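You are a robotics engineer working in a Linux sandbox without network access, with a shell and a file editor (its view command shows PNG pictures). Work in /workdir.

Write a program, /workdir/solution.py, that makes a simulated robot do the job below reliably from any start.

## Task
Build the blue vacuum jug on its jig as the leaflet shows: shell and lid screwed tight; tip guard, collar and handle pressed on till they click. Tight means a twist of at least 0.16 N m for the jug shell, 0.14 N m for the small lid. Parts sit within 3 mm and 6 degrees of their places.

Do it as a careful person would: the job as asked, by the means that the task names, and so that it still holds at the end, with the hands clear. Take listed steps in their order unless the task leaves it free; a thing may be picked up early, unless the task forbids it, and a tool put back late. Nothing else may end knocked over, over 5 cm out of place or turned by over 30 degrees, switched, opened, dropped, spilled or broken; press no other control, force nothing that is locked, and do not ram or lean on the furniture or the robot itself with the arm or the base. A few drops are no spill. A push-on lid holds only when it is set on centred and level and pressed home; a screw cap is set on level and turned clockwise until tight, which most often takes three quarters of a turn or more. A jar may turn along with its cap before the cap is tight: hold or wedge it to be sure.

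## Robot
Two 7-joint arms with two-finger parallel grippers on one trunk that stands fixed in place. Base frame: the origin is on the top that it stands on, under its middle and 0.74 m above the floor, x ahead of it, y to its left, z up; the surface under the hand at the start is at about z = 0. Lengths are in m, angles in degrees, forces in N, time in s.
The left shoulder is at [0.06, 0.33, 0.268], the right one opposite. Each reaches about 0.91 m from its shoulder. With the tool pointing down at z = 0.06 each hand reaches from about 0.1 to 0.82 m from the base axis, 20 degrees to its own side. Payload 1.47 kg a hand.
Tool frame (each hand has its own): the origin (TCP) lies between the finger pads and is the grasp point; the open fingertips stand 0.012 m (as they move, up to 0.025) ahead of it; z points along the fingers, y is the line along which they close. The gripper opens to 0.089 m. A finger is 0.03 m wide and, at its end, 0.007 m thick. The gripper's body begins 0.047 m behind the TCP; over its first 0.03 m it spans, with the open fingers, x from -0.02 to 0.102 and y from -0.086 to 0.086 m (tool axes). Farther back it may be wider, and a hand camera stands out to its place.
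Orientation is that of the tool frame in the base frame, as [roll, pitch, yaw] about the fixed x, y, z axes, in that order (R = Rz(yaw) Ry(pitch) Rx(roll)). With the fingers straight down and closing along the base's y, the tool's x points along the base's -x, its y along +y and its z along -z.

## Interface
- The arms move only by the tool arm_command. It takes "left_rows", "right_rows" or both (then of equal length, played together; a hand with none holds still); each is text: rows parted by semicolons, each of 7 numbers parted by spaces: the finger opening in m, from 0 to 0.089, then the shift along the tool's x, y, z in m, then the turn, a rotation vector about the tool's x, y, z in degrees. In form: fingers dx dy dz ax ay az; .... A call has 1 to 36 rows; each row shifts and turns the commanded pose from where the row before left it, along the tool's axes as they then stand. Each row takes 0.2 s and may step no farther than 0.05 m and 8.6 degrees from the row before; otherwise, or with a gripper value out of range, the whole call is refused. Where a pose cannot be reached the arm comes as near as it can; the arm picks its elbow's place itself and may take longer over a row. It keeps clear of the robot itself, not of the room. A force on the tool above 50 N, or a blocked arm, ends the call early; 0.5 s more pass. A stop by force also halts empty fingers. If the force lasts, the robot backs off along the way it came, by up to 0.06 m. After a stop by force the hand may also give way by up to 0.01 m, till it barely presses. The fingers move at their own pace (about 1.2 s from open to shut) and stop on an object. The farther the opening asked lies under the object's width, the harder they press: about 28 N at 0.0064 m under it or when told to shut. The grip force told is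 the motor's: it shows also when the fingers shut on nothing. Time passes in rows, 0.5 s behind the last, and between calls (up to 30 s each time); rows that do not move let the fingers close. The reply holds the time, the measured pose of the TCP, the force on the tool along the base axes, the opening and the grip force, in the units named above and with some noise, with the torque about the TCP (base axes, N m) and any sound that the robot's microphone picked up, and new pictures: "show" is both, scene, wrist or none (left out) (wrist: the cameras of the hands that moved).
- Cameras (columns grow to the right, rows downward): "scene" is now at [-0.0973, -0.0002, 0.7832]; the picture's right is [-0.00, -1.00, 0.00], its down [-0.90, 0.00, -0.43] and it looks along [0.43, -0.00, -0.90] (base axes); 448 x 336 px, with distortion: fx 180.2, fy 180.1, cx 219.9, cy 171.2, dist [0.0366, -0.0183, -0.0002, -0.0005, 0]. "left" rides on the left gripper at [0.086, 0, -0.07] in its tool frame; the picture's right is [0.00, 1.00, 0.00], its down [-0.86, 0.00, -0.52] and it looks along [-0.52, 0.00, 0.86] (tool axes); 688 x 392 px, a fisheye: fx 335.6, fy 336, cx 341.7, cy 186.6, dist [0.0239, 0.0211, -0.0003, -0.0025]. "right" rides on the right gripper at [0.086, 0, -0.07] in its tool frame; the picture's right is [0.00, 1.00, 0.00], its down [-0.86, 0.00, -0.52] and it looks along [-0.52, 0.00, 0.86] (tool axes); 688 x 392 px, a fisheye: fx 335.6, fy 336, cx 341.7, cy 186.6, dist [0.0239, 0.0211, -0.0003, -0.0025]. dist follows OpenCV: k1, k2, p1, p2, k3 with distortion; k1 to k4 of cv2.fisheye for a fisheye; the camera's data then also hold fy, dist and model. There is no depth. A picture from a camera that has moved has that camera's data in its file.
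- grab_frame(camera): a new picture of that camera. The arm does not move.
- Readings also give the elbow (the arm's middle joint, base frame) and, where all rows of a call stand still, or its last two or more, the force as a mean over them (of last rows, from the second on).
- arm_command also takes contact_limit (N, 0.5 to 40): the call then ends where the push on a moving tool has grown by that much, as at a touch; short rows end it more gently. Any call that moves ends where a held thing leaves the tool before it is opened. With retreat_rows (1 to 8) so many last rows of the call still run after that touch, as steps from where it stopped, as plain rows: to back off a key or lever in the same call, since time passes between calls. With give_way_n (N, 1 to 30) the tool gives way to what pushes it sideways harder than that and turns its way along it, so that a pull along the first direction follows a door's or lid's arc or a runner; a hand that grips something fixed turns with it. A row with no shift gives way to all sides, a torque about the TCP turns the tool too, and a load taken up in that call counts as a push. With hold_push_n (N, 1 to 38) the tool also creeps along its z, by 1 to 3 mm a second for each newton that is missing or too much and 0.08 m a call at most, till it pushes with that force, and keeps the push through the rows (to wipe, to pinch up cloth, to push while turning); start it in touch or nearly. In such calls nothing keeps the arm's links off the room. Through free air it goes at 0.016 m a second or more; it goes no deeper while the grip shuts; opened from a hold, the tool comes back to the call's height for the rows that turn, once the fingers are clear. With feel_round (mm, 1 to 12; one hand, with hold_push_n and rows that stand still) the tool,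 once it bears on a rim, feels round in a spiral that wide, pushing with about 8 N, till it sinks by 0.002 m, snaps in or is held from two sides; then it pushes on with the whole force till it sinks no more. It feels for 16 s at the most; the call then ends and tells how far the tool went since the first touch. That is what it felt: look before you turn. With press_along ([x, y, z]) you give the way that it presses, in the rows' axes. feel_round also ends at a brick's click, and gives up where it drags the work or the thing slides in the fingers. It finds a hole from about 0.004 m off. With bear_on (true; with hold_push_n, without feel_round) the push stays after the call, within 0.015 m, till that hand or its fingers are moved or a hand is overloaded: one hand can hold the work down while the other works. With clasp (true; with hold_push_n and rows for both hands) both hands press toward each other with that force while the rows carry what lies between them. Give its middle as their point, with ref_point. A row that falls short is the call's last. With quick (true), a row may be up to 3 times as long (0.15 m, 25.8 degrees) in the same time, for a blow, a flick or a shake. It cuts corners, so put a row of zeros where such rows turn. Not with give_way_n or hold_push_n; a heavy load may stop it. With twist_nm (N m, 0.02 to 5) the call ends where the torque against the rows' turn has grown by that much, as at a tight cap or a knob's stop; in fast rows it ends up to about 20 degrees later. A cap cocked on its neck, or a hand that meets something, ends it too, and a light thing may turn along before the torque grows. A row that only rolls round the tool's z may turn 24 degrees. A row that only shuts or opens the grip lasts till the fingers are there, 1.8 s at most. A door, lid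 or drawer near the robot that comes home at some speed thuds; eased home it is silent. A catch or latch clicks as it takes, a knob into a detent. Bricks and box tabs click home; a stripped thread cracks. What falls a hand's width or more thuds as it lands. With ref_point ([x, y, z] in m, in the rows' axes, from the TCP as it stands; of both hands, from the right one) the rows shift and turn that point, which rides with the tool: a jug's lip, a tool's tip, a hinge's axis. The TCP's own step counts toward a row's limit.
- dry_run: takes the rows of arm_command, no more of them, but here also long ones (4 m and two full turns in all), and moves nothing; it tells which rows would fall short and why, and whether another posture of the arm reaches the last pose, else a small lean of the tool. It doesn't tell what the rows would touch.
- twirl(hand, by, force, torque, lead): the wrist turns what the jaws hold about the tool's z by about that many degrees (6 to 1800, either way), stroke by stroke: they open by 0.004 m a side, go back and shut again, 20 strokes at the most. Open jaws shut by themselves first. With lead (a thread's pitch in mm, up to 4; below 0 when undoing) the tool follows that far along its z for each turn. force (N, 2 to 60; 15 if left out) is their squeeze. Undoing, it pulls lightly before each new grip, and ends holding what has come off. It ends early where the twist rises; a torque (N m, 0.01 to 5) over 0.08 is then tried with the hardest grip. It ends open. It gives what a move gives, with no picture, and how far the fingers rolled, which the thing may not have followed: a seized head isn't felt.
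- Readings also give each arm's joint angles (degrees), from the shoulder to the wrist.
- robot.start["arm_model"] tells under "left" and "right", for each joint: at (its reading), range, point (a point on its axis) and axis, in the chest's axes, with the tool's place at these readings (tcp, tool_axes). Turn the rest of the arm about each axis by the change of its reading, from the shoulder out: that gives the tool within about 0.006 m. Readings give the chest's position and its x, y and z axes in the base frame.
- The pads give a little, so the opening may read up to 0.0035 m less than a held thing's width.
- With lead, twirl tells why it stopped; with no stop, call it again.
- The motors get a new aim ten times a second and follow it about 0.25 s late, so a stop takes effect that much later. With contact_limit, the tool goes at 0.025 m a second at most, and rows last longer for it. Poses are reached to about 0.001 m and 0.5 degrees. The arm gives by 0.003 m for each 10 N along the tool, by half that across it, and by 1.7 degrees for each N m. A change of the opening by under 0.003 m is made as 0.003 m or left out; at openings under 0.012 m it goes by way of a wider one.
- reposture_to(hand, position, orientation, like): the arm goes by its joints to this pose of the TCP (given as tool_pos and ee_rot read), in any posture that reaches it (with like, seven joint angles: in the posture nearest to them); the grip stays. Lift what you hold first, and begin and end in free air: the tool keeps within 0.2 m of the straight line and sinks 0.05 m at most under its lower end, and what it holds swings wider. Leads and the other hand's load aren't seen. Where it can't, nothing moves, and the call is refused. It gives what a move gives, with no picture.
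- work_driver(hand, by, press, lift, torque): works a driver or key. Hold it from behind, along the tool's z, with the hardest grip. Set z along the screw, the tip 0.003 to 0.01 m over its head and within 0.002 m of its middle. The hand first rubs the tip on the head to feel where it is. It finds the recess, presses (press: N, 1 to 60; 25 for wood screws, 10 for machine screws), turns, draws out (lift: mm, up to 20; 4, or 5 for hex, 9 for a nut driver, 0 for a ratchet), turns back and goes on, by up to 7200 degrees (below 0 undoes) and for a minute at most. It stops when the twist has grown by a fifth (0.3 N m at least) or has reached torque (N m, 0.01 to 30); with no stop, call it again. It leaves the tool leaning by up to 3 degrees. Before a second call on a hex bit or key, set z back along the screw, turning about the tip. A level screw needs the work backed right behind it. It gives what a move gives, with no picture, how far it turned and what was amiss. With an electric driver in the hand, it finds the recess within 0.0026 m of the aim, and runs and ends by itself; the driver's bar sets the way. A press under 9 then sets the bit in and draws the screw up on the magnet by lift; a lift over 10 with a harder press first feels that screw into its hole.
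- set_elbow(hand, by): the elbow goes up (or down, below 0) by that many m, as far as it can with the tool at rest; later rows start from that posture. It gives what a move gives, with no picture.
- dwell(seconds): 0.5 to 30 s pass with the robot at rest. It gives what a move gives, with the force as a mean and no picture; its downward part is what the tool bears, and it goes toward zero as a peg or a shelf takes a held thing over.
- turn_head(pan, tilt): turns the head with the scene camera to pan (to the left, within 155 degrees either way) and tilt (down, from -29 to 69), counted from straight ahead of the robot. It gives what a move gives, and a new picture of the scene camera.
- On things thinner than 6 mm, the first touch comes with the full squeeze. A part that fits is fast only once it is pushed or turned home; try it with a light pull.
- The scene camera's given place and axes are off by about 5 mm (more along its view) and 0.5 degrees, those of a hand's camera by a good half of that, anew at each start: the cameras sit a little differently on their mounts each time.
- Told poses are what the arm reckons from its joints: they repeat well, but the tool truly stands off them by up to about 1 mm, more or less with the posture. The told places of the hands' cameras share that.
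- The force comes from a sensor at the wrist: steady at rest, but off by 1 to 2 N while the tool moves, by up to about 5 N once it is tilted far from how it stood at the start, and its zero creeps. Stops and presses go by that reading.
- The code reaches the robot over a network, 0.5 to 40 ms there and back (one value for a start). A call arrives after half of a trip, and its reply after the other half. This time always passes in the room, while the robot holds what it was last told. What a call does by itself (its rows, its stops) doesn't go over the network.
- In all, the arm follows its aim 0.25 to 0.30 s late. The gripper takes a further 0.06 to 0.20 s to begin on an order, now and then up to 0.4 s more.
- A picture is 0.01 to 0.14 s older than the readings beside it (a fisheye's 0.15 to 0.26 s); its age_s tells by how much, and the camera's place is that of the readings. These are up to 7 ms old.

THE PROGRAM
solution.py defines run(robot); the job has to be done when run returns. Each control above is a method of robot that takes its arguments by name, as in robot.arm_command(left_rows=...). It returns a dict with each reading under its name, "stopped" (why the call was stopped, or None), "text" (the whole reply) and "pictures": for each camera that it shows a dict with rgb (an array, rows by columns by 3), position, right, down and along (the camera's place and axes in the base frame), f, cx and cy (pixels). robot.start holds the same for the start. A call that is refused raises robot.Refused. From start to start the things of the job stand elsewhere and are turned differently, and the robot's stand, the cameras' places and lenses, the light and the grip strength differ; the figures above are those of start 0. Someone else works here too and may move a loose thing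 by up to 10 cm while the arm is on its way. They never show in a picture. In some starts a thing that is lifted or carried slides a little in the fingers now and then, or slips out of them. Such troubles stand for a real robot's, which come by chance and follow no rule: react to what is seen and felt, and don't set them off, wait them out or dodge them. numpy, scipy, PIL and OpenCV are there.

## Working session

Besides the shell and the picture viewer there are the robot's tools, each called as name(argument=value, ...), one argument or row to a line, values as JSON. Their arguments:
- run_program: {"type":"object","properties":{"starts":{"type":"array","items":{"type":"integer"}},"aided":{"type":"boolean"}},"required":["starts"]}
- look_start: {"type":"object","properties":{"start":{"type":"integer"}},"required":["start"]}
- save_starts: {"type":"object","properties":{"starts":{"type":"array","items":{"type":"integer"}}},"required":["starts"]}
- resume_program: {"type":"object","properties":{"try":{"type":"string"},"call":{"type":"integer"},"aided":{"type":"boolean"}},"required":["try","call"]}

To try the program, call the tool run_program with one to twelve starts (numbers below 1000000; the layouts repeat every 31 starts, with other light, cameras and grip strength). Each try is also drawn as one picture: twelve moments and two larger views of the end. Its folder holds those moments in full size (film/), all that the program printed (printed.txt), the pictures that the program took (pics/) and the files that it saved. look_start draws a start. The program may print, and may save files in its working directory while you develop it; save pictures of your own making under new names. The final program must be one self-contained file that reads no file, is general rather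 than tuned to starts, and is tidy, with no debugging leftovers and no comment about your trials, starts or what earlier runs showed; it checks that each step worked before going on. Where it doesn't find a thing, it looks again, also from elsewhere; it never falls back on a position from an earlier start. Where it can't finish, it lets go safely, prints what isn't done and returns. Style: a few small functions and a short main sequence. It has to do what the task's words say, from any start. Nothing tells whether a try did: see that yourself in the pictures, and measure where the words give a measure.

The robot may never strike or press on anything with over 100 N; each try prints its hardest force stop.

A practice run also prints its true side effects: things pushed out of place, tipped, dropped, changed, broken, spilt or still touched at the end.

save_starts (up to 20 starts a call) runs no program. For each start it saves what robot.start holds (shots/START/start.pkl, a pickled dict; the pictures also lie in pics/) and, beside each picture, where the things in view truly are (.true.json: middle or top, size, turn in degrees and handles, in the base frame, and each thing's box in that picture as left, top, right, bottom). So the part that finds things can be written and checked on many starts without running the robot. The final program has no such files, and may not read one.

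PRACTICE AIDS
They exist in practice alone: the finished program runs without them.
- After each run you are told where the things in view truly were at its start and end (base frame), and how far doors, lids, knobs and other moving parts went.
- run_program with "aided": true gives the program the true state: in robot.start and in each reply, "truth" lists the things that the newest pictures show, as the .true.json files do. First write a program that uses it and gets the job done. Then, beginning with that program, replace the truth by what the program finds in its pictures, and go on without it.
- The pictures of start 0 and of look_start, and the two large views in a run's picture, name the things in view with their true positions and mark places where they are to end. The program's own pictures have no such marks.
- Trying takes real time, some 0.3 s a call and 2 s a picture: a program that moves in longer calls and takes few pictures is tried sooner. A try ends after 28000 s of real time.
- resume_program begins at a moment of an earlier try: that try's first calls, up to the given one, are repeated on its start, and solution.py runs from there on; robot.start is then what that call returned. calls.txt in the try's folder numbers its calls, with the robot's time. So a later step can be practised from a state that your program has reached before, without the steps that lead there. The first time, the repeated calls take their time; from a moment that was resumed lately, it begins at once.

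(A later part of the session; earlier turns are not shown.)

```bash
cd /workdir && cat src/7_work.py src/5_cell.py
```

```text
# ---------------------------------------------------------------- handling

def close_look(cell, arm, part, reach, spins=None):
    """Bring the part's pose up to date from a picture; tells whether the picture, if it covers the place, shows it."""
    view = arm.look(cell.blinds(part))
    if math.isnan(view.agreement(part.shape, cell.where[part])):
        return True
    pose = view.locate(part, cell.where[part], reach, spins)
    if part is LINER and pose.tilt < 45:
        pose = view.fit(part.shape, pose, np.array([MM, MM, 2 * MM, 1, 1, 0]))
    else:
        pose = Pose([*pose.p[:2], cell.where[part].p[2]], pose.R)
    seen = view.agreement(part.shape, pose) > 0.8 * part.least(pose)
    if seen:
        cell.enter(part, pose)
    return seen


def approach(cell, choices):
    """Go to a part by the first of the plans that works; returns the arm and the grip."""
    for arm, load, q in choices:
        if arm.allowed(q[None])[0]:
            arm.fingers(load.hold.opening)
            if arm.travel(q, cell.solids()) and arm.can_follow(taking(cell.where[load.part] @ load.pose.inverse())):
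                return arm, load
            cell.park(arm)
    raise Trouble("there is no way to it")


def take(cell, choices):
    """Go to a part, look at it from near by, grip it and lift it; returns the arm."""
    arm, load = approach(cell, choices)
    part, grip, cell.in_work = load.part, load.pose.inverse(), load.part
    planned = cell.where[part] @ grip
    seen = close_look(cell, arm, part, 0.010, NEARLY if part is HANDLE else None)
    tool = cell.where[part] @ grip
    if not seen or norm(tool.p - planned.p) > 0.012 or (planned.inverse() @ tool).angle > 12:
        raise Trouble("it is not where it was")
    if arm.room_at(taking(tool), cell.solids([part, STAND])).min() < -0.003:
        cell.in_work = None
        raise Trouble("this grip would bring the arm too near to something")
    arm.move(tool.backed(0.055))
    if arm.move(tool.backed(0.003), step=0.01, contact_limit=8):
        raise Trouble("the fingers met something beside it")
    arm.settle(tool)
    close_look(cell, arm, part, 0.003, [0])
    arm.settle(cell.where[part] @ grip)
    arm.grasp(load, cell.where[part])
    del cell.where[part]
    arm.load.sighting = Sighting(arm.look(cell.blinds(part)), part.shape, arm.load_pose)
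    if part is not cell.engaged:
        lift(cell, arm)
    return arm


def lift(cell, arm):
    """Lift the load off what it is on: a hand's breadth off the bench, or clear of the jug."""
    step, place = STEP_OF[arm.load.part], arm.load_pose.p
    on_jug = norm((place - step.seats(cell.where[JIG])[0].p)[:2]) < 0.04
    arm.move(lifted(arm.aimed, 0.016), step=0.004)
    arm.move(lifted(arm.aimed, max(0.044, (step.clear + 0.02 - place[2]) * on_jug)), step=0.011)
    arm.check_grip()


def refit_load(arm, view):
    """See how far the part has slid, swung or rolled between the pads since it was taken; tells whether it is seen."""
    part, edges, tool = arm.load.part, arm.load.sighting, arm.pose
    pads, reach = tool.backed(0.006 - finger_reach(arm.width)), 60 if part.tumbled else 24
    swung = [pads @ Pose(R=turn("y", angle)) @ pads.inverse() @ arm.load_pose for angle in range(-reach, reach + 1)]
    drops = np.array([drop * MM / 2 * down for drop in range(-4, 25) for down in (tool.R[:, 2], -UP)])
    play = np.array([0.3 * MM, 0.3 * MM, MM, 0.1, 0.1, 0.1])
    poses = [arm.load_pose, view.fit(edges, arm.load_pose, play, pads),
             view.fit(edges, view.slide(edges, swung, drops), play + [0, 0, 0, 0, 1, 0], pads)]
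    shares = np.nan_to_num([view.agreement(edges, pose, 0.1) for pose in poses])
    pose = poses[np.argmax(shares > max(shares) - (0.04 if part.tumbled else 0.12))]
    if part in (COLLAR, LID):
        pose = edges.turned(view, pose)
    if max(shares) > 0.35:
        arm.load.pose = tool.inverse() @ pose
    return max(shares) > 0.35


def aim(arm, pose):
    """The tool's pose that brings the part in the hand to that pose."""
    return pose @ arm.load.pose.inverse()


def let_go(arm):
    if arm.load:
        arm.release()
    arm.withdraw()


def carry(arm, choices):
    """Bring the load above a spot of the first of the choices that has one in reach; returns that spot."""
    for spots in filter(None, choices):
        way = arm.go(putting(spots, arm.load), holder(arm.load.part, spots))
        if way:
            return way[1] @ arm.load.pose
    raise Trouble("there is no way to a free place")


def put_down(cell, arm, choices):
    """Set the load down on the bench. If it is not seen to stand as it should, its place stays in doubt."""
    part, toppled = arm.load.part, arm.load.rest.p[2] > 0
    for _ in range(2):
        spot = carry(arm, choices)
        seen = refit_load(arm, arm.look())
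        true = seen and (spot.inverse() @ arm.load_pose).angle < 8
        if true or not seen:
            break
    arm.settle(aim(arm, Pose(spot.p + 0.04 * UP, (spot if true else arm.load_pose).R)), arm.load.pose.p)
    arm.rise(-0.025, step=0.01, contact_limit=6)
    height = (lower_in if part is HANDLE and true else lower)(arm, spot, 0.003 if true else 0.02)
    let_go(arm)
    cell.where[part] = spot
    if true and height < 0.005 and not toppled:
        cell.in_work = None


def restage(cell, step):
    """Move a part to a better place on the bench; tells whether there was a way to."""
    choices, spots = restage_plans(cell, step)
    if choices:
        print(f"moving the {step.part.name} to a free place")
        put_down(cell, take(cell, choices), [spots])
    return bool(choices)


def drag(cell, part):
    """Set the shut fingertips on a part that no grip gets at, and draw it a little way into the open."""
    ways = draggings(cell, part)
    for arm in sorted(cell.arms, key=lambda arm: norm(arm.shoulder - cell.where[part].p)):
        arm.fingers(0)
        way = next(filter(None, (arm.go([way], [part]) for way in ways)), None)
        if way:
            print(f"drawing the {part.name} into the open")
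            cell.in_work = part
            if arm.rise(-0.055, step=0.005, contact_limit=3):
                arm.move(arm.aimed.shifted(way[2].p - way[1].p), step=0.003, hold_push_n=3)
            arm.withdraw()
            return True
    return False


def line_up(cell, arm, step, seat):
    """The seat, corrected by where a picture shows the step's base."""
    view = arm.look()
    if not refit_load(arm, view) or (Pose(R=seat.R.T) @ arm.load_pose).angle > 13:
        raise Trouble("it does not sit in the fingers as it did")
    view.blinds += [step.part.solid(arm.load_pose), *cell.blinds(step.base)]
    known = cell.where[step.base]
    seen = view.fit(step.base.shape, view.locate(step.base, known, 0.003, [0]), np.array([MM, MM, 0, 0, 0, 0]))
    share = view.agreement(step.base.shape, seen, 0.15)
    if share < 0.25 and step.base in cell.built:
        cell.built.remove(step.base)
        raise Trouble(f"the {step.base.name} is not seen in its place")
    seen = seen if share > 0.8 * step.base.plain else known
    R = cell.where[COLLAR].R if step.part is HANDLE else seat.R
    return Pose([*(seen.apply(step.base.shape.height * UP) - step.beside * R[:, 0])[:2], seat.p[2]], R)


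def bring_over(cell, arm, step):
    """Bring the load close above its seat, lined up with it; returns the seat."""
    way = arm.go(seating(cell, step, arm.load), [JIG, *cell.built])
    if not way:
        raise Trouble("there is no way to the jig")
    seat = (way[1] @ arm.load.pose).shifted((step.home - step.touch) * UP)
    arm.check_grip()
    for height in [step.clear + 0.015] + [step.touch + 0.012] * (step.part is SHELL):
        if arm.move(aim(arm, seat.shifted((height - step.home) * UP)), step=0.01, contact_limit=6):
            raise Trouble("it meets something on its way down")
        seat = line_up(cell, arm, step, seat)
        arm.settle(aim(arm, seat.shifted((height - step.home - 0.008) * UP)), arm.load.pose.p)
    return seat


def inspect(cell, arm, step, seat):
    """Whether a picture shows the part where it should sit."""
    part, view = step.part, arm.look(cell.blinds(step.part))
    spins = part.headings if part is LID else NEARLY if len(part.headings) > 1 else [0]
    pose = fit_all(part.shape, view.locate(part, seat, 0.003, spins), [view])
    seen = agreed(part, pose, [view]) > 0.8 * part.plain
    if seen and part is LINER:  # it may lean a little on the cushion, which the gasket has to allow for
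        cell.where[part] = Pose([*pose.p[:2], seat.p[2]], pose.R)
    if seen and part is COLLAR:  # the handle has to follow its socket
        cell.where[part] = Pose(seat.p, turn("z", pose.yaw))
    return seen and step.sits(pose, seat, 0.004)


def put_on(cell, arm, step):
    """Bring the load home. A click or a tight thread shows that it is there; else a picture has to."""
    part = step.part
    seat = Pose([*arm.load_pose.p[:2], step.home]) if part is cell.engaged else bring_over(cell, arm, step)
    cell.heard = ""
    for action in step.actions:
        action(arm, step, seat)
    if step.fastens:
        cell.built.append(part)
    cell.where[part] = seat
    let_go(arm)
    if inspect(cell, arm, step, seat):
        cell.built += [part] * (not step.fastens)
    elif step.fastens:
        print(f"the {part.name} is fast, though the picture does not show it quite in its place")
    else:
        raise Trouble("it is not seen in its place")


def empty_hand(cell, arm):
    """Set down what the hand still holds, unless that is fast on the jug, and draw the hand back from things."""
    if arm.holds() and arm.load.part not in (cell.engaged, *cell.built):
        step = STEP_OF[arm.load.part]
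        if arm.load_pose.p[2] < step.clear + 0.02:
            lift(cell, arm)
        put_down(cell, arm, [standings(cell, step), lyings(cell, step.part, arm.load_pose)])
    if arm.load or arm.room(arm.joints[None], cell.solids())[0] < 0.02:
        let_go(arm)


def clear_hands(cell):
    """Bring both hands to their rests, empty. A part that was still in work is no longer known to be anywhere."""
    for arm in cell.arms:
        empty_hand(cell, arm)
    if cell.in_work not in (None, *cell.built):
        cell.lose(cell.in_work)
    cell.in_work = None
    for arm in sorted(cell.arms, key=lambda arm: arm.pose.p[2]):
        cell.park(arm)


def find_again(cell, step):
    """Hunt for a part, first on the jug if it was lost there. It may have fallen into its place or onto its thread."""
    part, seat = step.part, step.seats(cell.where[JIG])[0]
    half = np.array([0.04, 0.04, (step.clear + 0.02 - step.home) / 2])
    middle = seat.p + (half[2] + part.shape.middle[2] - part.shape.depth(seat.R)) * UP
    near = cell.last[part].p[2] > 0.01 and norm((cell.last[part].p - seat.p)[:2]) < 0.08
    cell.recover(part, [(middle, half, [seat])] * bool(near))
    if not step.fastens and step.sits(cell.where[part], seat, 0.006):
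        cell.built.append(part)
    if screw in step.actions and step.sits(cell.where[part], step.first_touch(seat), 0.003):
        cell.engaged = part


def make_room(cell, step):
    """Move a later part that would be out of reach at its turn; tells whether there was one."""
    return any(not seat_plans(cell, later, 1) and restage(cell, later) for later in STEPS[STEPS.index(step) + 1:])


def work_on(cell, step):
    """Put the part on, or else move it to where that can be done from."""
    choices = seat_plans(cell, step)
    if choices:
        put_on(cell, take(cell, choices), step)
    elif not restage(cell, step) and not drag(cell, step.part):
        raise Trouble("no arm can reach it")


def install(cell, step):
    """Work on a step till it is done. After a trouble the hands are cleared and what is in doubt is looked for."""
    troubles = []
    for attempt in range(20):
        try:
            clear_hands(cell)
            for each in [each for each in STEPS if each.part in cell.missing]:
                find_again(cell, each)
            if step.part in cell.built:
                return
            due = next(each for each in STEPS if each.part not in cell.built)
            if attempt > 8 or not make_room(cell, due):
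                work_on(cell, due)
        except Trouble as trouble:
            troubles.append(f"{(cell.in_work or step.part).name}: {trouble}")
            print(troubles[-1])
            if troubles.count(troubles[-1]) == 4:
                break
    raise Trouble(f"the {step.part.name} does not go on")


def stand_down(cell):
    """Leave both hands empty and clear of the work. What can go nowhere else is set down where it is."""
    for _ in range(3):
        try:
            return clear_hands(cell)
        except Trouble as trouble:
            print(f"the hands are not clear: {trouble}")
        for arm in cell.arms:
            if arm.load:
                with contextlib.suppress(Trouble):
                    arm.rise(-arm.load_pose.p[2], contact_limit=4)
                    let_go(arm)


def run(robot):
    cell = Cell(robot)
    try:
        cell.get_ready()
        for step in STEPS:
            install(cell, step)
    except Trouble as trouble:
        print(f"giving up: {trouble}")
    stand_down(cell)
    left = [step.part.name for step in STEPS if step.part not in cell.built]
    print("not done: " + ", ".join(left) if left else "the jug is built")


# ---------------------------------------------------------------- the work cell

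SEARCH_ORDER = [JIG, LEAFLET, SHELL, GASKET, RING, STRAINER, LID, COLLAR, CAP, CUSHION, GUARD, STAND, LINER, CUP]
OVERVIEWS = [(0.30, 0.10), (0.30, -0.10), (0.30, 0.38), (0.30, -0.34), (0.47, 0.36), (0.17, 0.12), (0.47, -0.34),
             (0.36, 0.50), (0.17, -0.14), (0.42, 0.0), (0.55, 0.44), (0.55, -0.44), (0.20, 0.48), (0.20, -0.48)]
TILES, TILE = list(itertools.product((0.12, 0.36, 0.58), (-0.46, -0.15, 0.15, 0.46))), np.array([0.16, 0.16, 0.015])
HEAD_POLE = cylinder(Pose([-0.01, 0, 0]), 0.06, 0, 0.9)
HALF_BENCH = 0.63


class Cell:
    """The robot with its latest readings, and where the things on its bench are known to be. `in_work` is the part
    whose place would be in doubt after a trouble, and `engaged` the one whose thread has taken."""

    def __init__(self, robot):
        self.robot, self.readings = robot, dict(robot.start)
        self.arms = [Arm(self, "left"), Arm(self, "right")]
        self.where, self.last = {}, {}
        self.missing = set(SEARCH_ORDER)
        self.built, self.in_work, self.engaged = [], None, None
        self.heard = ""
        centres, radii = self.arms[0].chain.balls(self.arms[0].joints[None], hand_balls(OPEN))
        self.wall = max(HALF_BENCH - 0.1, (centres[..., 1] + radii).max() + 0.01)

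    def call(self, name, **arguments):
        reply = getattr(self.robot, name)(**arguments)
        self.readings.update(reply)
        self.heard += "".join(line for line in reply["text"].splitlines() if line.startswith("heard"))
        return reply

    def enter(self, thing, pose):
        """Note where a thing is. The handle and its stand tell each other's places."""
        self.where[thing] = pose
        self.missing.discard(thing)
        if thing is STAND:
            self.where[HANDLE] = pose @ ON_STAND
        elif thing is HANDLE and abs(pose.p[2]) < 0.003 and pose.tilt < 3:
            self.where[STAND] = STAND.settled(pose @ ON_STAND.inverse())

    def lose(self, thing):
        """The thing is no longer known to be where it was."""
        if thing in self.where:
            self.last[thing] = self.where.pop(thing)
        self.missing.add(thing)

    def other(self, arm):
        return self.arms[arm is self.arms[0]]

    def solids(self, skip=(), where=None):
        """What an arm has to keep clear of. While things are missing, that is all the space they could fill."""
        solids = [thing.solid(pose) for thing, pose in (where or self.where).items() if thing not in skip]
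        wall = self.where[JIG].p[1] + HALF_BENCH if JIG in self.where else self.wall
        solids += [HEAD_POLE, lambda points: wall - points[..., 1]]
        if self.missing:
            span = max(thing.span for thing in self.missing) + 0.01
            solids += [cylinder(self.where[part], 0.05, 0, part.shape.height + span) for part in self.built]
            solids.append(lambda points: points[..., 2] - span)
        return solids

    def blinds(self, but):
        return [thing.solid(pose) for thing, pose in self.where.items() if thing is not but]

    def park(self, arm):
        rests = [Pose([x, y * arm.outward, 0.36], tool_down(0)) for x, y in ((0.33, 0.36), (0.38, 0.30))]
        if not any(norm(arm.pose.p - rest.p) < 0.01 or arm.go([[rest]]) for rest in rests):
            raise Trouble(f"the {arm.side} arm finds no way to its rest")

    def overview(self, spot, views):
        """Add a picture from above that spot to the views, if a hand gets there."""
        arm = self.arms[bool(spot[1] < 0)]
        self.park(self.other(arm))
        for lean in (-31, -15, -45):
            tools = [tool_down(yaw, lean) for yaw in (0, 180)]
            if arm.go([[Pose([*spot, 0] - R @ CAMERA.apply(0.45 * UP), R)] for R in tools]):
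                views.append(arm.look())
                for thing in self.where:
                    self.mark(thing, views[-1:])
                return

    def search(self, things, least):
        """Look from above one spot after another, `least` of them at least, till the things are found."""
        views = []
        for spot in OVERVIEWS:
            self.overview(spot, views)
            if len(views) >= least and self.identify(things, views):
                break
        for arm in self.arms:
            self.park(arm)
        if not self.missing.isdisjoint([JIG, LEAFLET]):
            raise Trouble("the jig or the leaflet is not found")

    def mark(self, thing, views):
        for view in views:
            if thing is LEAFLET:
                view.blinds.append(thing.solid(self.where[thing]))
            elif thing is not CUP:
                view.claim(thing.shape, self.where[thing])

    def hints(self, thing):
        """Places worth a look for a thing that others may hide: the cup under the liner, the leaflet behind the jig."""
        if thing is CUP and LINER in self.where:
            return [Pose(self.where[LINER].p * [1, 1, 0])]
        if thing is LEAFLET and JIG in self.where:
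            return [Pose(self.where[JIG].p + [0.19, aside, 0]) for aside in (-0.08, 0, 0.08)]
        return []

    def identify(self, things, views):
        """Enter those of the missing things that the views show; tells whether that was all of them."""
        for thing in [thing for thing in things if thing in self.missing]:
            hints = self.hints(thing)
            pose = find(thing, views, hints)
            if pose and min(norm((thing.middle(pose) - view.pose.p)[:2]) for view in views) > 0.2:
                self.overview(thing.middle(pose)[:2], views)
                pose = find(thing, views, hints)
            if pose:
                self.enter(thing, thing.settled(pose))
                self.mark(thing, views)
        return self.missing.isdisjoint(things)

    def masked_look(self, arm):
        """A picture in which the robot and the known things on the bench are left out."""
        view = arm.look(self.blinds(None))
        view.claim(hand_shape(arm.width), arm.pose)
        for each in self.arms:
            view.claim(COLUMN, Pose(each.shoulder * [1, 1, 0]))
        for thing, pose in self.where.items():
            if thing not in (JIG, *self.built):
                (view.claim if thing.shape.height > 0.05 else view.discount)(thing.shape, pose)
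        return view

    def look_around(self, point, distance):
        """Pictures of a place from up to four sides."""
        views, arms = [], sorted(self.arms, key=lambda arm: norm(arm.shoulder - point))
        for yaw in heading(point - arms[0].shoulder) + np.array([-135, -45, 45, 135]):
            tools = [tool_down(yaw + aside, lean) for lean in (0, -15) for aside in (0, -20, 20)]
            for arm, away in itertools.product(arms, distance + np.array([0, 0.05, 0.1, 0.18])):
                self.park(self.other(arm))
                if arm.go([[Pose(point - R @ CAMERA.apply([0, -0.1 * away, away]), R)] for R in tools]):
                    if arm.opening < OPEN:
                        arm.fingers(OPEN)
                    views.append(self.masked_look(arm))
                    break
        return views

    def scan(self, thing, middle, half, hints):
        """The rating and the pose of what looks most like the thing, with its lowest point in a box."""
        views = self.look_around(middle + thing.span / 4 * UP, 0.2 + half[0] / 3)
        if len(views) < 2:
            return 0, None
        poses = [view.locate(thing, hint, 0.003) for hint in hints for view in views]
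        poses += hunt(thing, views, np.maximum(middle - half, [-1, -1, 0]), middle + half)
        poses = [fit_all(thing.shape, pose, views) for pose in poses]
        solids = [*self.blinds(None), lambda points: points[..., 2]]
        return max(((rating(thing, pose, views, solids), pose) for pose in poses), key=lambda rated: rated[0])

    def recover(self, thing, places=()):
        """Hunt for a thing that may lie any way up: in the places given as (middle, half size, poses worth a try),
        then near where it last was, then all over the bench. What looks like it gets a closer look."""
        jig = self.where[JIG]
        last = thing.middle(self.last.get(thing, jig))[:2]
        spots = [last, *sorted(np.array(TILES) + [0, jig.p[1]], key=lambda spot: norm(spot - last))]
        best, found = 0.6 * thing.likely, None
        for middle, half, hints in [*places, *((np.append(spot, TILE[2]), TILE, []) for spot in spots)]:
            score, pose = self.scan(thing, middle, half, hints)
            if score > 0.6 * thing.likely:
                lowest = thing.middle(pose) - thing.shape.depth(pose.R) * UP
                closer = self.scan(thing, lowest, np.array([0.015, 0.015, 0.006]), [pose])
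                score, pose = closer if closer[0] > 0.75 * score else (0.75 * score, pose)
            if score > best:
                best, found = score, pose
            if best > thing.likely:
                break
        for arm in self.arms:
            self.park(arm)
        if not found:
            raise Trouble(f"the {thing.name} is not found")
        self.enter(thing, thing.settled(found))

    def study_jig(self, arm, stations):
        """Pictures of the jig from the stations, each given as a heading and a height of the tool."""
        self.park(self.other(arm))
        jig, views = self.where[JIG], []
        for yaw, height in stations:
            yaw += heading(jig.p - arm.shoulder)
            for up in (0, 0.03, 0.08):
                if arm.go([[Pose(jig.p + (height + up) * UP, tool_down(yaw + d))] for d in (0, -20, 20)]):
                    views.append(arm.look(self.blinds(JIG)))
                    break
        return views

    def get_ready(self):
        """Find all things, and find out how each hand's camera sits on its mount."""
        for arm in self.arms:
            arm.rise(0.38 - arm.pose.p[2])
        self.search([JIG, LEAFLET], least=2)
        views = {arm: self.study_jig(arm, [(-45, 0.2), (135, 0.2)]) for arm in self.arms}
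        for arm in self.arms:
            arm.mount, self.where[JIG] = calibrate(views[arm], self.where[JIG])
        self.lose(LEAFLET)
        self.search(SEARCH_ORDER, least=4)
        for thing in [thing for thing in SEARCH_ORDER if thing in self.missing]:
            self.recover(thing)
        for arm in self.arms:
            views[arm] += self.study_jig(arm, [(90, 0.075), (-90, 0.075)])
            arm.mount, self.where[JIG] = calibrate(views[arm], self.where[JIG])
```

run_program(
  starts=[225,310,300,311,312,313,314,315,316,317,318,319],
  aided=true,
)

```text
start 225: the program ran to its end; ended at 885 s after 588 calls; force stops 0; side effects: none; picture: runs/073_start225/film.png
truly, at the start (base frame, m): small base cap middle [0.369, -0.106, 0.01], turned 72.0 degrees; rubber cushion middle [0.162, 0.303, 0.006], turned -57.0 degrees; glass liner middle [0.485, 0.311, 0.068], turned -117.0 degrees; neck gasket middle [0.402, 0.184, 0.006], turned -55.0 degrees; trim ring middle [0.245, -0.168, 0.002], turned -58.0 degrees; short strainer middle [0.189, -0.011, 0.021], turned 99.0 degrees; tip guard middle [0.323, 0.163, 0.006], turned -1.0 degrees; jug shell middle [0.204, 0.224, 0.043], turned 94.0 degrees; spout collar middle [0.273, -0.297, 0.018], turned -71.0 degrees; jug handle middle [0.415, -0.251, 0.064], turned 90.0 degrees; small lid middle [0.496, -0.39, 0.016], turned 126.0 degrees; leaflet middle [0.566, 0.015, 0.133], turned -89.0 degrees
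truly, at the end (base frame, m): small base cap middle [0.28, 0.01, 0.022], turned 25.0 degrees; glass liner middle [0.281, 0.01, 0.094], turned 178.0 degrees; neck gasket middle [0.28, 0.01, 0.159], turned -64.0 degrees; trim ring middle [0.281, 0.01, 0.146], turned -60.0 degrees; short strainer middle [0.282, 0.01, 0.15], turned 8.0 degrees; jug shell middle [0.28, 0.01, 0.092], turned 8.0 degrees; spout collar middle [0.28, 0.011, 0.167], turned -89.0 degrees; jug handle middle [0.279, 0.068, 0.132], turned -89.0 degrees; small lid middle [0.28, 0.017, 0.188], turned -91.0 degrees
moving the shell to a free place
moving the cushion to a free place
moving the collar to a free place
the jug is built

start 310: the program ran to its end; ended at 990 s after 629 calls; force stops 1, the hardest at 50 N; side effects: none; picture: runs/073_start310/film.png
truly, at the start (base frame, m): small base cap middle [0.16, 0.216, 0.01], turned -117.0 degrees; rubber cushion middle [0.395, -0.102, 0.006], turned -141.0 degrees; glass liner middle [0.225, 0.063, 0.068], turned -109.0 degrees; neck gasket middle [0.329, 0.274, 0.006], turned 102.0 degrees; trim ring middle [0.103, -0.168, 0.002], turned -49.0 degrees; short strainer middle [0.126, -0.071, 0.021], turned 15.0 degrees; tip guard middle [0.19, -0.008, 0.006], turned -40.0 degrees; jug shell middle [0.393, 0.097, 0.043], turned 67.0 degrees; spout collar middle [0.326, -0.294, 0.018], turned 28.0 degrees; jug handle middle [0.415, -0.351, 0.064], turned 90.0 degrees; small lid middle [0.364, -0.434, 0.016], turned 177.0 degrees; leaflet middle [0.584, -0.09, 0.133], turned -90.0 degrees
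truly, at the end (base frame, m): small base cap middle [0.28, -0.09, 0.022], turned -35.0 degrees; trim ring middle [0.28, -0.09, 0.146], turned -172.0 degrees; jug shell middle [0.28, -0.09, 0.092], turned 55.0 degrees; spout collar middle [0.28, -0.089, 0.167], turned -90.0 degrees; jug handle middle [0.28, -0.032, 0.132], turned -90.0 degrees; small lid middle [0.281, -0.083, 0.188], turned -97.0 degrees
moving the shell to a free place
the tip guard is fast, though the picture does not show it quite in its place
trim ring: there is no way to it
trim ring: there is no way to it
moving the trim ring to a free place
collar: the fingers met something beside it
the jug is built

start 300: the program ran to its end; ended at 900 s after 575 calls; force stops 0; side effects: none; picture: runs/073_start300/film.png
truly, at the start (base frame, m): small base cap middle [0.252, 0.292, 0.01], turned 51.0 degrees; rubber cushion middle [0.431, 0.109, 0.006], turned -125.0 degrees; glass liner middle [0.405, 0.38, 0.072], turned -90.0 degrees; neck gasket middle [0.239, 0.398, 0.006], turned 20.0 degrees; trim ring middle [0.091, -0.187, 0.002], turned -130.0 degrees; short strainer middle [0.255, -0.007, 0.021], turned -92.0 degrees; tip guard middle [0.35, 0.249, 0.006], turned -159.0 degrees; jug shell middle [0.439, 0.576, 0.043], turned 76.0 degrees; spout collar middle [0.372, -0.27, 0.018], turned -164.0 degrees; jug handle middle [0.415, -0.151, 0.064], turned 90.0 degrees; small lid middle [0.14, 0.106, 0.016], turned -95.0 degrees; leaflet middle [0.584, 0.11, 0.133], turned -90.0 degrees
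truly, at the end (base frame, m): small base cap middle [0.28, 0.11, 0.022], turned -155.0 degrees; trim ring middle [0.28, 0.11, 0.146], turned -131.0 degrees; jug shell middle [0.28, 0.11, 0.092], turned 149.0 degrees; spout collar middle [0.28, 0.111, 0.167], turned -90.0 degrees; jug handle middle [0.28, 0.168, 0.132], turned -90.0 degrees; small lid middle [0.28, 0.117, 0.188], turned -91.0 degrees; leaflet middle [0.584, 0.11, 0.133], turned -90.0 degrees
moving the shell to a free place
moving the trim ring to a free place
the jug is built

start 311: the program ran to its end; ended at 1550 s after 1008 calls; force stops 0; side effects: none; picture: runs/073_start311/film.png
truly, at the start (base frame, m): small base cap middle [0.163, -0.002, 0.01], turned 58.0 degrees; rubber cushion middle [0.286, 0.254, 0.006], turned 0.0 degrees; glass liner middle [0.398, 0.279, 0.068], turned 47.0 degrees; neck gasket middle [0.221, 0.381, 0.006], turned -89.0 degrees; trim ring middle [0.083, 0.211, 0.002], turned -74.0 degrees; short strainer middle [0.365, -0.067, 0.021], turned 26.0 degrees; tip guard middle [0.258, 0.305, 0.006], turned -119.0 degrees; jug shell middle [0.431, 0.091, 0.042], turned 51.0 degrees; spout collar middle [0.155, -0.128, 0.018], turned 179.0 degrees; jug handle middle [0.415, -0.151, 0.064], turned 90.0 degrees; small lid middle [0.398, -0.268, 0.016], turned -138.0 degrees; leaflet middle [0.584, 0.11, 0.133], turned -90.0 degrees
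truly, at the end (base frame, m): small base cap middle [0.226, 0.249, 0.041], turned 73.0 degrees; trim ring middle [0.233, 0.356, 0.104], turned -59.0 degrees; short strainer middle [0.355, 0.296, 0.017], turned 120.0 degrees; jug shell middle [0.23, 0.309, 0.077], turned -98.0 degrees; spout collar middle [0.235, 0.373, 0.115], turned -94.0 degrees; small lid middle [0.398, -0.268, 0.016], turned -138.0 degrees; leaflet middle [0.584, 0.11, 0.133], turned -90.0 degrees
moving the tip guard to a free place
moving the shell to a free place
shell: the right hand did not get there (stopped in row 4 (right hand): the held thing left the tool; the commanded pose is now the measured one)
moving the shell to a free place
moving the shell to a free place
moving the trim ring to a free place
trim ring: the fingers stand at 54.4 mm, not at 60.8
trim ring: the left hand did not get there (it fell short)
trim ring: the left hand did not get there (it fell short)
strainer: it is not seen in its place
moving the strainer to a free place
moving the strainer to a free place
strainer: it is not seen in its place
moving the strainer to a free place
strainer: it is not seen in its place
EXC SystemError('dev abort')

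start 312: the program ran to its end; ended at 1023 s after 669 calls; force stops 1, the hardest at 50 N; side effects: none; picture: runs/073_start312/film.png
truly, at the start (base frame, m): small base cap middle [0.156, 0.213, 0.01], turned 122.0 degrees; rubber cushion middle [0.232, 0.354, 0.006], turned 27.0 degrees; glass liner middle [0.356, 0.448, 0.068], turned -151.0 degrees; neck gasket middle [0.358, 0.022, 0.006], turned 89.0 degrees; trim ring middle [0.199, -0.096, 0.002], turned -42.0 degrees; short strainer middle [0.105, -0.142, 0.021], turned 133.0 degrees; tip guard middle [0.412, 0.342, 0.006], turned 133.0 degrees; jug shell middle [0.302, 0.2, 0.043], turned -162.0 degrees; spout collar middle [0.322, -0.13, 0.018], turned -133.0 degrees; jug handle middle [0.365, -0.251, 0.064], turned 90.0 degrees; small lid middle [0.213, -0.346, 0.016], turned -66.0 degrees; leaflet middle [0.534, 0.01, 0.133], turned -90.0 degrees
truly, at the end (base frame, m): small base cap middle [0.23, 0.01, 0.022], turned 85.0 degrees; trim ring middle [0.23, 0.01, 0.146], turned -13.0 degrees; short strainer middle [0.23, 0.009, 0.15], turned 136.0 degrees; jug shell middle [0.23, 0.01, 0.092], turned -132.0 degrees; spout collar middle [0.23, 0.011, 0.167], turned -90.0 degrees; jug handle middle [0.23, 0.068, 0.132], turned -90.0 degrees; small lid middle [0.23, 0.017, 0.188], turned -90.0 degrees
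moving the cushion to a free place
moving the shell to a free place
moving the lid to a free place
lid: the fingers stand at 52.3 mm, not at 59.0
moving the base cap to a free place
the jug is built

start 313: the program ran to its end; ended at 998 s after 634 calls; force stops 0; side effects: none; picture: runs/073_start313/film.png
truly, at the start (base frame, m): small base cap middle [0.08, 0.223, 0.01], turned -84.0 degrees; rubber cushion middle [0.197, 0.48, 0.006], turned -112.0 degrees; glass liner middle [0.167, 0.405, 0.068], turned 179.0 degrees; neck gasket middle [0.282, 0.255, 0.006], turned 69.0 degrees; trim ring middle [0.137, 0.004, 0.002], turned 45.0 degrees; short strainer middle [0.288, -0.186, 0.021], turned -115.0 degrees; tip guard middle [0.383, 0.201, 0.006], turned 60.0 degrees; jug shell middle [0.342, 0.116, 0.045], turned 12.0 degrees; spout collar middle [0.266, -0.031, 0.018], turned 14.0 degrees; jug handle middle [0.365, -0.151, 0.064], turned 90.0 degrees; small lid middle [0.379, -0.291, 0.016], turned 162.0 degrees; leaflet middle [0.534, 0.132, 0.133], turned -90.0 degrees
truly, at the end (base frame, m): small base cap middle [0.23, 0.11, 0.022], turned -95.0 degrees; trim ring middle [0.23, 0.11, 0.146], turned 133.0 degrees; short strainer middle [0.232, 0.11, 0.15], turned -88.0 degrees; jug shell middle [0.23, 0.11, 0.092], turned -118.0 degrees; spout collar middle [0.23, 0.111, 0.167], turned -90.0 degrees; jug handle middle [0.23, 0.168, 0.132], turned -90.0 degrees; small lid middle [0.23, 0.117, 0.188], turned -91.0 degrees; leaflet middle [0.534, 0.132, 0.133], turned -90.0 degrees
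moving the cushion to a free place
moving the shell to a free place
moving the base cap to a free place
the jug is built

start 314: the program ran to its end; ended at 854 s after 563 calls; force stops 1, the hardest at 50 N; side effects: none; picture: runs/073_start314/film.png
truly, at the start (base frame, m): small base cap middle [0.131, 0.078, 0.01], turned 16.0 degrees; rubber cushion middle [0.587, 0.367, 0.006], turned -42.0 degrees; glass liner middle [0.281, 0.297, 0.068], turned -161.0 degrees; neck gasket middle [0.33, 0.384, 0.006], turned -86.0 degrees; trim ring middle [0.346, -0.421, 0.002], turned -159.0 degrees; short strainer middle [0.351, -0.102, 0.021], turned 91.0 degrees; tip guard middle [0.162, 0.239, 0.006], turned 0.0 degrees; jug shell middle [0.363, 0.152, 0.068], turned -79.0 degrees; spout collar middle [0.384, 0.001, 0.018], turned 55.0 degrees; jug handle middle [0.415, -0.251, 0.064], turned 90.0 degrees; small lid middle [0.26, -0.114, 0.016], turned -123.0 degrees; leaflet middle [0.551, 0.098, 0.133], turned -91.0 degrees
truly, at the end (base frame, m): small base cap middle [0.28, 0.01, 0.022], turned 25.0 degrees; trim ring middle [0.28, 0.01, 0.146], turned -77.0 degrees; jug shell middle [0.28, 0.01, 0.092], turned 126.0 degrees; spout collar middle [0.28, 0.011, 0.167], turned -91.0 degrees; jug handle middle [0.281, 0.068, 0.132], turned -91.0 degrees; small lid middle [0.28, 0.017, 0.188], turned -91.0 degrees; leaflet middle [0.551, 0.098, 0.133], turned -91.0 degrees
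moving the tip guard to a free place
moving the cushion to a free place
the jug is built

start 315: the program ran to its end; ended at 943 s after 610 calls; force stops 0; side effects: none; picture: runs/073_start315/film.png
truly, at the start (base frame, m): small base cap middle [0.27, 0.355, 0.01], turned 90.0 degrees; rubber cushion middle [0.179, 0.428, 0.006], turned 152.0 degrees; glass liner middle [0.333, 0.591, 0.068], turned -101.0 degrees; neck gasket middle [0.106, 0.45, 0.006], turned -148.0 degrees; trim ring middle [0.318, -0.178, 0.002], turned 105.0 degrees; short strainer middle [0.15, -0.013, 0.021], turned 127.0 degrees; tip guard middle [0.265, 0.471, 0.006], turned 167.0 degrees; jug shell middle [0.405, 0.274, 0.043], turned 68.0 degrees; spout collar middle [0.411, 0.069, 0.018], turned 97.0 degrees; jug handle middle [0.415, -0.051, 0.064], turned 90.0 degrees; small lid middle [0.324, -0.057, 0.016], turned -3.0 degrees; leaflet middle [0.584, 0.21, 0.133], turned -90.0 degrees
truly, at the end (base frame, m): small base cap middle [0.28, 0.21, 0.022], turned 85.0 degrees; trim ring middle [0.28, 0.21, 0.146], turned 134.0 degrees; jug shell middle [0.28, 0.21, 0.092], turned 120.0 degrees; spout collar middle [0.28, 0.211, 0.167], turned -92.0 degrees; jug handle middle [0.282, 0.268, 0.132], turned -92.0 degrees; small lid middle [0.28, 0.217, 0.188], turned -90.0 degrees; leaflet middle [0.584, 0.21, 0.133], turned -90.0 degrees
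moving the cushion to a free place
moving the gasket to a free place
moving the shell to a free place
moving the base cap to a free place
the jug is built

start 316: the program ran to its end; ended at 889 s after 563 calls; force stops 0; side effects: none; picture: runs/073_start316/film.png
truly, at the start (base frame, m): small base cap middle [0.357, 0.224, 0.01], turned 176.0 degrees; rubber cushion middle [0.122, 0.202, 0.006], turned -57.0 degrees; glass liner middle [0.216, 0.276, 0.068], turned -113.0 degrees; neck gasket middle [0.178, 0.408, 0.006], turned -147.0 degrees; trim ring middle [0.095, -0.074, 0.002], turned -51.0 degrees; short strainer middle [0.101, 0.064, 0.021], turned 77.0 degrees; tip guard middle [0.395, 0.09, 0.006], turned -21.0 degrees; jug shell middle [0.468, 0.409, 0.043], turned 111.0 degrees; spout collar middle [0.254, -0.131, 0.018], turned -135.0 degrees; jug handle middle [0.365, -0.201, 0.064], turned 90.0 degrees; small lid middle [0.138, -0.183, 0.016], turned -53.0 degrees; leaflet middle [0.534, 0.06, 0.133], turned -90.0 degrees
truly, at the end (base frame, m): small base cap middle [0.23, 0.06, 0.022], turned 145.0 degrees; glass liner middle [0.231, 0.06, 0.094], turned -146.0 degrees; neck gasket middle [0.231, 0.06, 0.159], turned 151.0 degrees; trim ring middle [0.23, 0.06, 0.146], turned 9.0 degrees; short strainer middle [0.069, 0.093, 0.017], turned 54.0 degrees; jug shell middle [0.23, 0.06, 0.092], turned 108.0 degrees; spout collar middle [0.23, 0.061, 0.167], turned -89.0 degrees; jug handle middle [0.229, 0.118, 0.132], turned -89.0 degrees; small lid middle [0.138, -0.183, 0.016], turned -53.0 degrees; leaflet middle [0.534, 0.06, 0.133], turned -90.0 degrees
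moving the cushion to a free place
moving the shell to a free place
strainer: the left hand did not get there (stopped in row 1 (left hand): the held thing left the tool; the commanded pose is now the measured one)
strainer: the left arm finds no way to its rest
strainer: the left arm finds no way to its rest
strainer: the left arm finds no way to its rest
EXC SystemError('dev abort')

start 317: the program ran to its end; ended at 858 s after 583 calls; force stops 0; side effects: none; picture: runs/073_start317/film.png
truly, at the start (base frame, m): small base cap middle [0.404, 0.291, 0.01], turned -161.0 degrees; rubber cushion middle [0.159, 0.312, 0.006], turned -138.0 degrees; glass liner middle [0.473, 0.459, 0.068], turned -152.0 degrees; neck gasket middle [0.181, 0.435, 0.006], turned 108.0 degrees; trim ring middle [0.503, -0.206, 0.002], turned 125.0 degrees; short strainer middle [0.169, -0.111, 0.021], turned 168.0 degrees; tip guard middle [0.296, 0.434, 0.006], turned 91.0 degrees; jug shell middle [0.411, 0.127, 0.043], turned 37.0 degrees; spout collar middle [0.342, -0.039, 0.018], turned 5.0 degrees; jug handle middle [0.415, -0.151, 0.064], turned 90.0 degrees; small lid middle [0.257, -0.297, 0.016], turned -172.0 degrees; leaflet middle [0.584, 0.11, 0.133], turned -90.0 degrees
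truly, at the end (base frame, m): small base cap middle [0.28, 0.11, 0.022], turned -155.0 degrees; trim ring middle [0.28, 0.11, 0.146], turned 152.0 degrees; short strainer middle [0.28, 0.111, 0.15], turned -161.0 degrees; jug shell middle [0.28, 0.11, 0.092], turned 152.0 degrees; spout collar middle [0.28, 0.111, 0.167], turned -90.0 degrees; jug handle middle [0.28, 0.168, 0.132], turned -90.0 degrees; small lid middle [0.28, 0.117, 0.188], turned -91.0 degrees; leaflet middle [0.584, 0.11, 0.133], turned -90.0 degrees
moving the cushion to a free place
moving the shell to a free place
moving the lid to a free place
the handle is fast, though the picture does not show it quite in its place
the jug is built

start 318: the program ran to its end; ended at 1072 s after 683 calls; force stops 0; side effects: none; picture: runs/073_start318/film.png
truly, at the start (base frame, m): small base cap middle [0.369, -0.106, 0.01], turned 72.0 degrees; rubber cushion middle [0.162, 0.303, 0.006], turned -57.0 degrees; glass liner middle [0.485, 0.311, 0.068], turned -117.0 degrees; neck gasket middle [0.402, 0.184, 0.006], turned -55.0 degrees; trim ring middle [0.245, -0.168, 0.002], turned -58.0 degrees; short strainer middle [0.189, -0.011, 0.021], turned 99.0 degrees; tip guard middle [0.323, 0.164, 0.006], turned -1.0 degrees; jug shell middle [0.204, 0.224, 0.043], turned 94.0 degrees; spout collar middle [0.273, -0.297, 0.018], turned -71.0 degrees; jug handle middle [0.415, -0.251, 0.064], turned 90.0 degrees; small lid middle [0.496, -0.39, 0.016], turned 126.0 degrees; leaflet middle [0.566, 0.016, 0.133], turned -89.0 degrees
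truly, at the end (base frame, m): small base cap middle [0.28, 0.01, 0.022], turned 26.0 degrees; trim ring middle [0.28, 0.009, 0.146], turned -59.0 degrees; short strainer middle [0.281, 0.009, 0.15], turned 159.0 degrees; jug shell middle [0.28, 0.01, 0.092], turned 142.0 degrees; spout collar middle [0.28, 0.011, 0.167], turned -89.0 degrees; jug handle middle [0.279, 0.068, 0.132], turned -89.0 degrees; small lid middle [0.28, 0.017, 0.188], turned -91.0 degrees
moving the shell to a free place
moving the cushion to a free place
moving the collar to a free place
shell: the right hand did not get there (stopped (right hand): the held thing left the tool; the commanded pose is now the measured one)
moving the shell to a free place
the jug is built

start 319: the program ran to its end; ended at 1593 s after 1147 calls; force stops 0; side effects: none; picture: runs/073_start319/film.png
truly, at the start (base frame, m): small base cap middle [0.102, 0.198, 0.01], turned 130.0 degrees; rubber cushion middle [0.223, 0.258, 0.006], turned -60.0 degrees; glass liner middle [0.569, 0.309, 0.068], turned 79.0 degrees; neck gasket middle [0.219, 0.163, 0.006], turned -162.0 degrees; trim ring middle [0.427, -0.102, 0.002], turned -85.0 degrees; short strainer middle [0.154, -0.038, 0.021], turned -137.0 degrees; tip guard middle [0.169, 0.023, 0.006], turned -11.0 degrees; jug shell middle [0.354, 0.103, 0.043], turned -143.0 degrees; spout collar middle [0.21, -0.403, 0.018], turned 124.0 degrees; jug handle middle [0.415, -0.251, 0.064], turned 90.0 degrees; small lid middle [0.193, -0.187, 0.016], turned 77.0 degrees; leaflet middle [0.585, -0.013, 0.133], turned -90.0 degrees
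truly, at the end (base frame, m): small base cap middle [0.299, -0.021, 0.03], turned 147.0 degrees; glass liner middle [0.298, -0.02, 0.102], turned 18.0 degrees; neck gasket middle [0.298, -0.02, 0.167], turned 173.0 degrees; trim ring middle [0.298, -0.02, 0.154], turned -160.0 degrees; short strainer middle [0.502, 0.311, 0.021], turned 81.0 degrees; jug shell middle [0.299, -0.021, 0.1], turned -29.0 degrees; spout collar middle [0.299, -0.02, 0.175], turned -89.0 degrees; jug handle middle [0.298, 0.037, 0.14], turned -89.0 degrees; small lid middle [0.193, -0.187, 0.016], turned 77.0 degrees; leaflet middle [0.585, -0.013, 0.133], turned -90.0 degrees
moving the shell to a free place
moving the collar to a free place
moving the base cap to a free place
trim ring: the left hand did not get there (stopped in row 5 (left hand): the held thing left the tool; the commanded pose is now the measured one)
trim ring: the left hand did not get there (stopped (left hand): the held thing left the tool; the commanded pose is now the measured one)
trim ring: the left hand did not get there (stopped in row 4 (left hand): the held thing left the tool; the commanded pose is now the measured one)
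strainer: it stays 11 mm too high
strainer: it stays 44 mm too high
strainer: it stays 45 mm too high
strainer: it stays 45 mm too high
strainer: it does not sit in the fingers as it did
strainer: the left hand did not get there (stopped (left hand): the held thing left the tool; the commanded pose is now the measured one)
EXC SystemError('dev abort')
```

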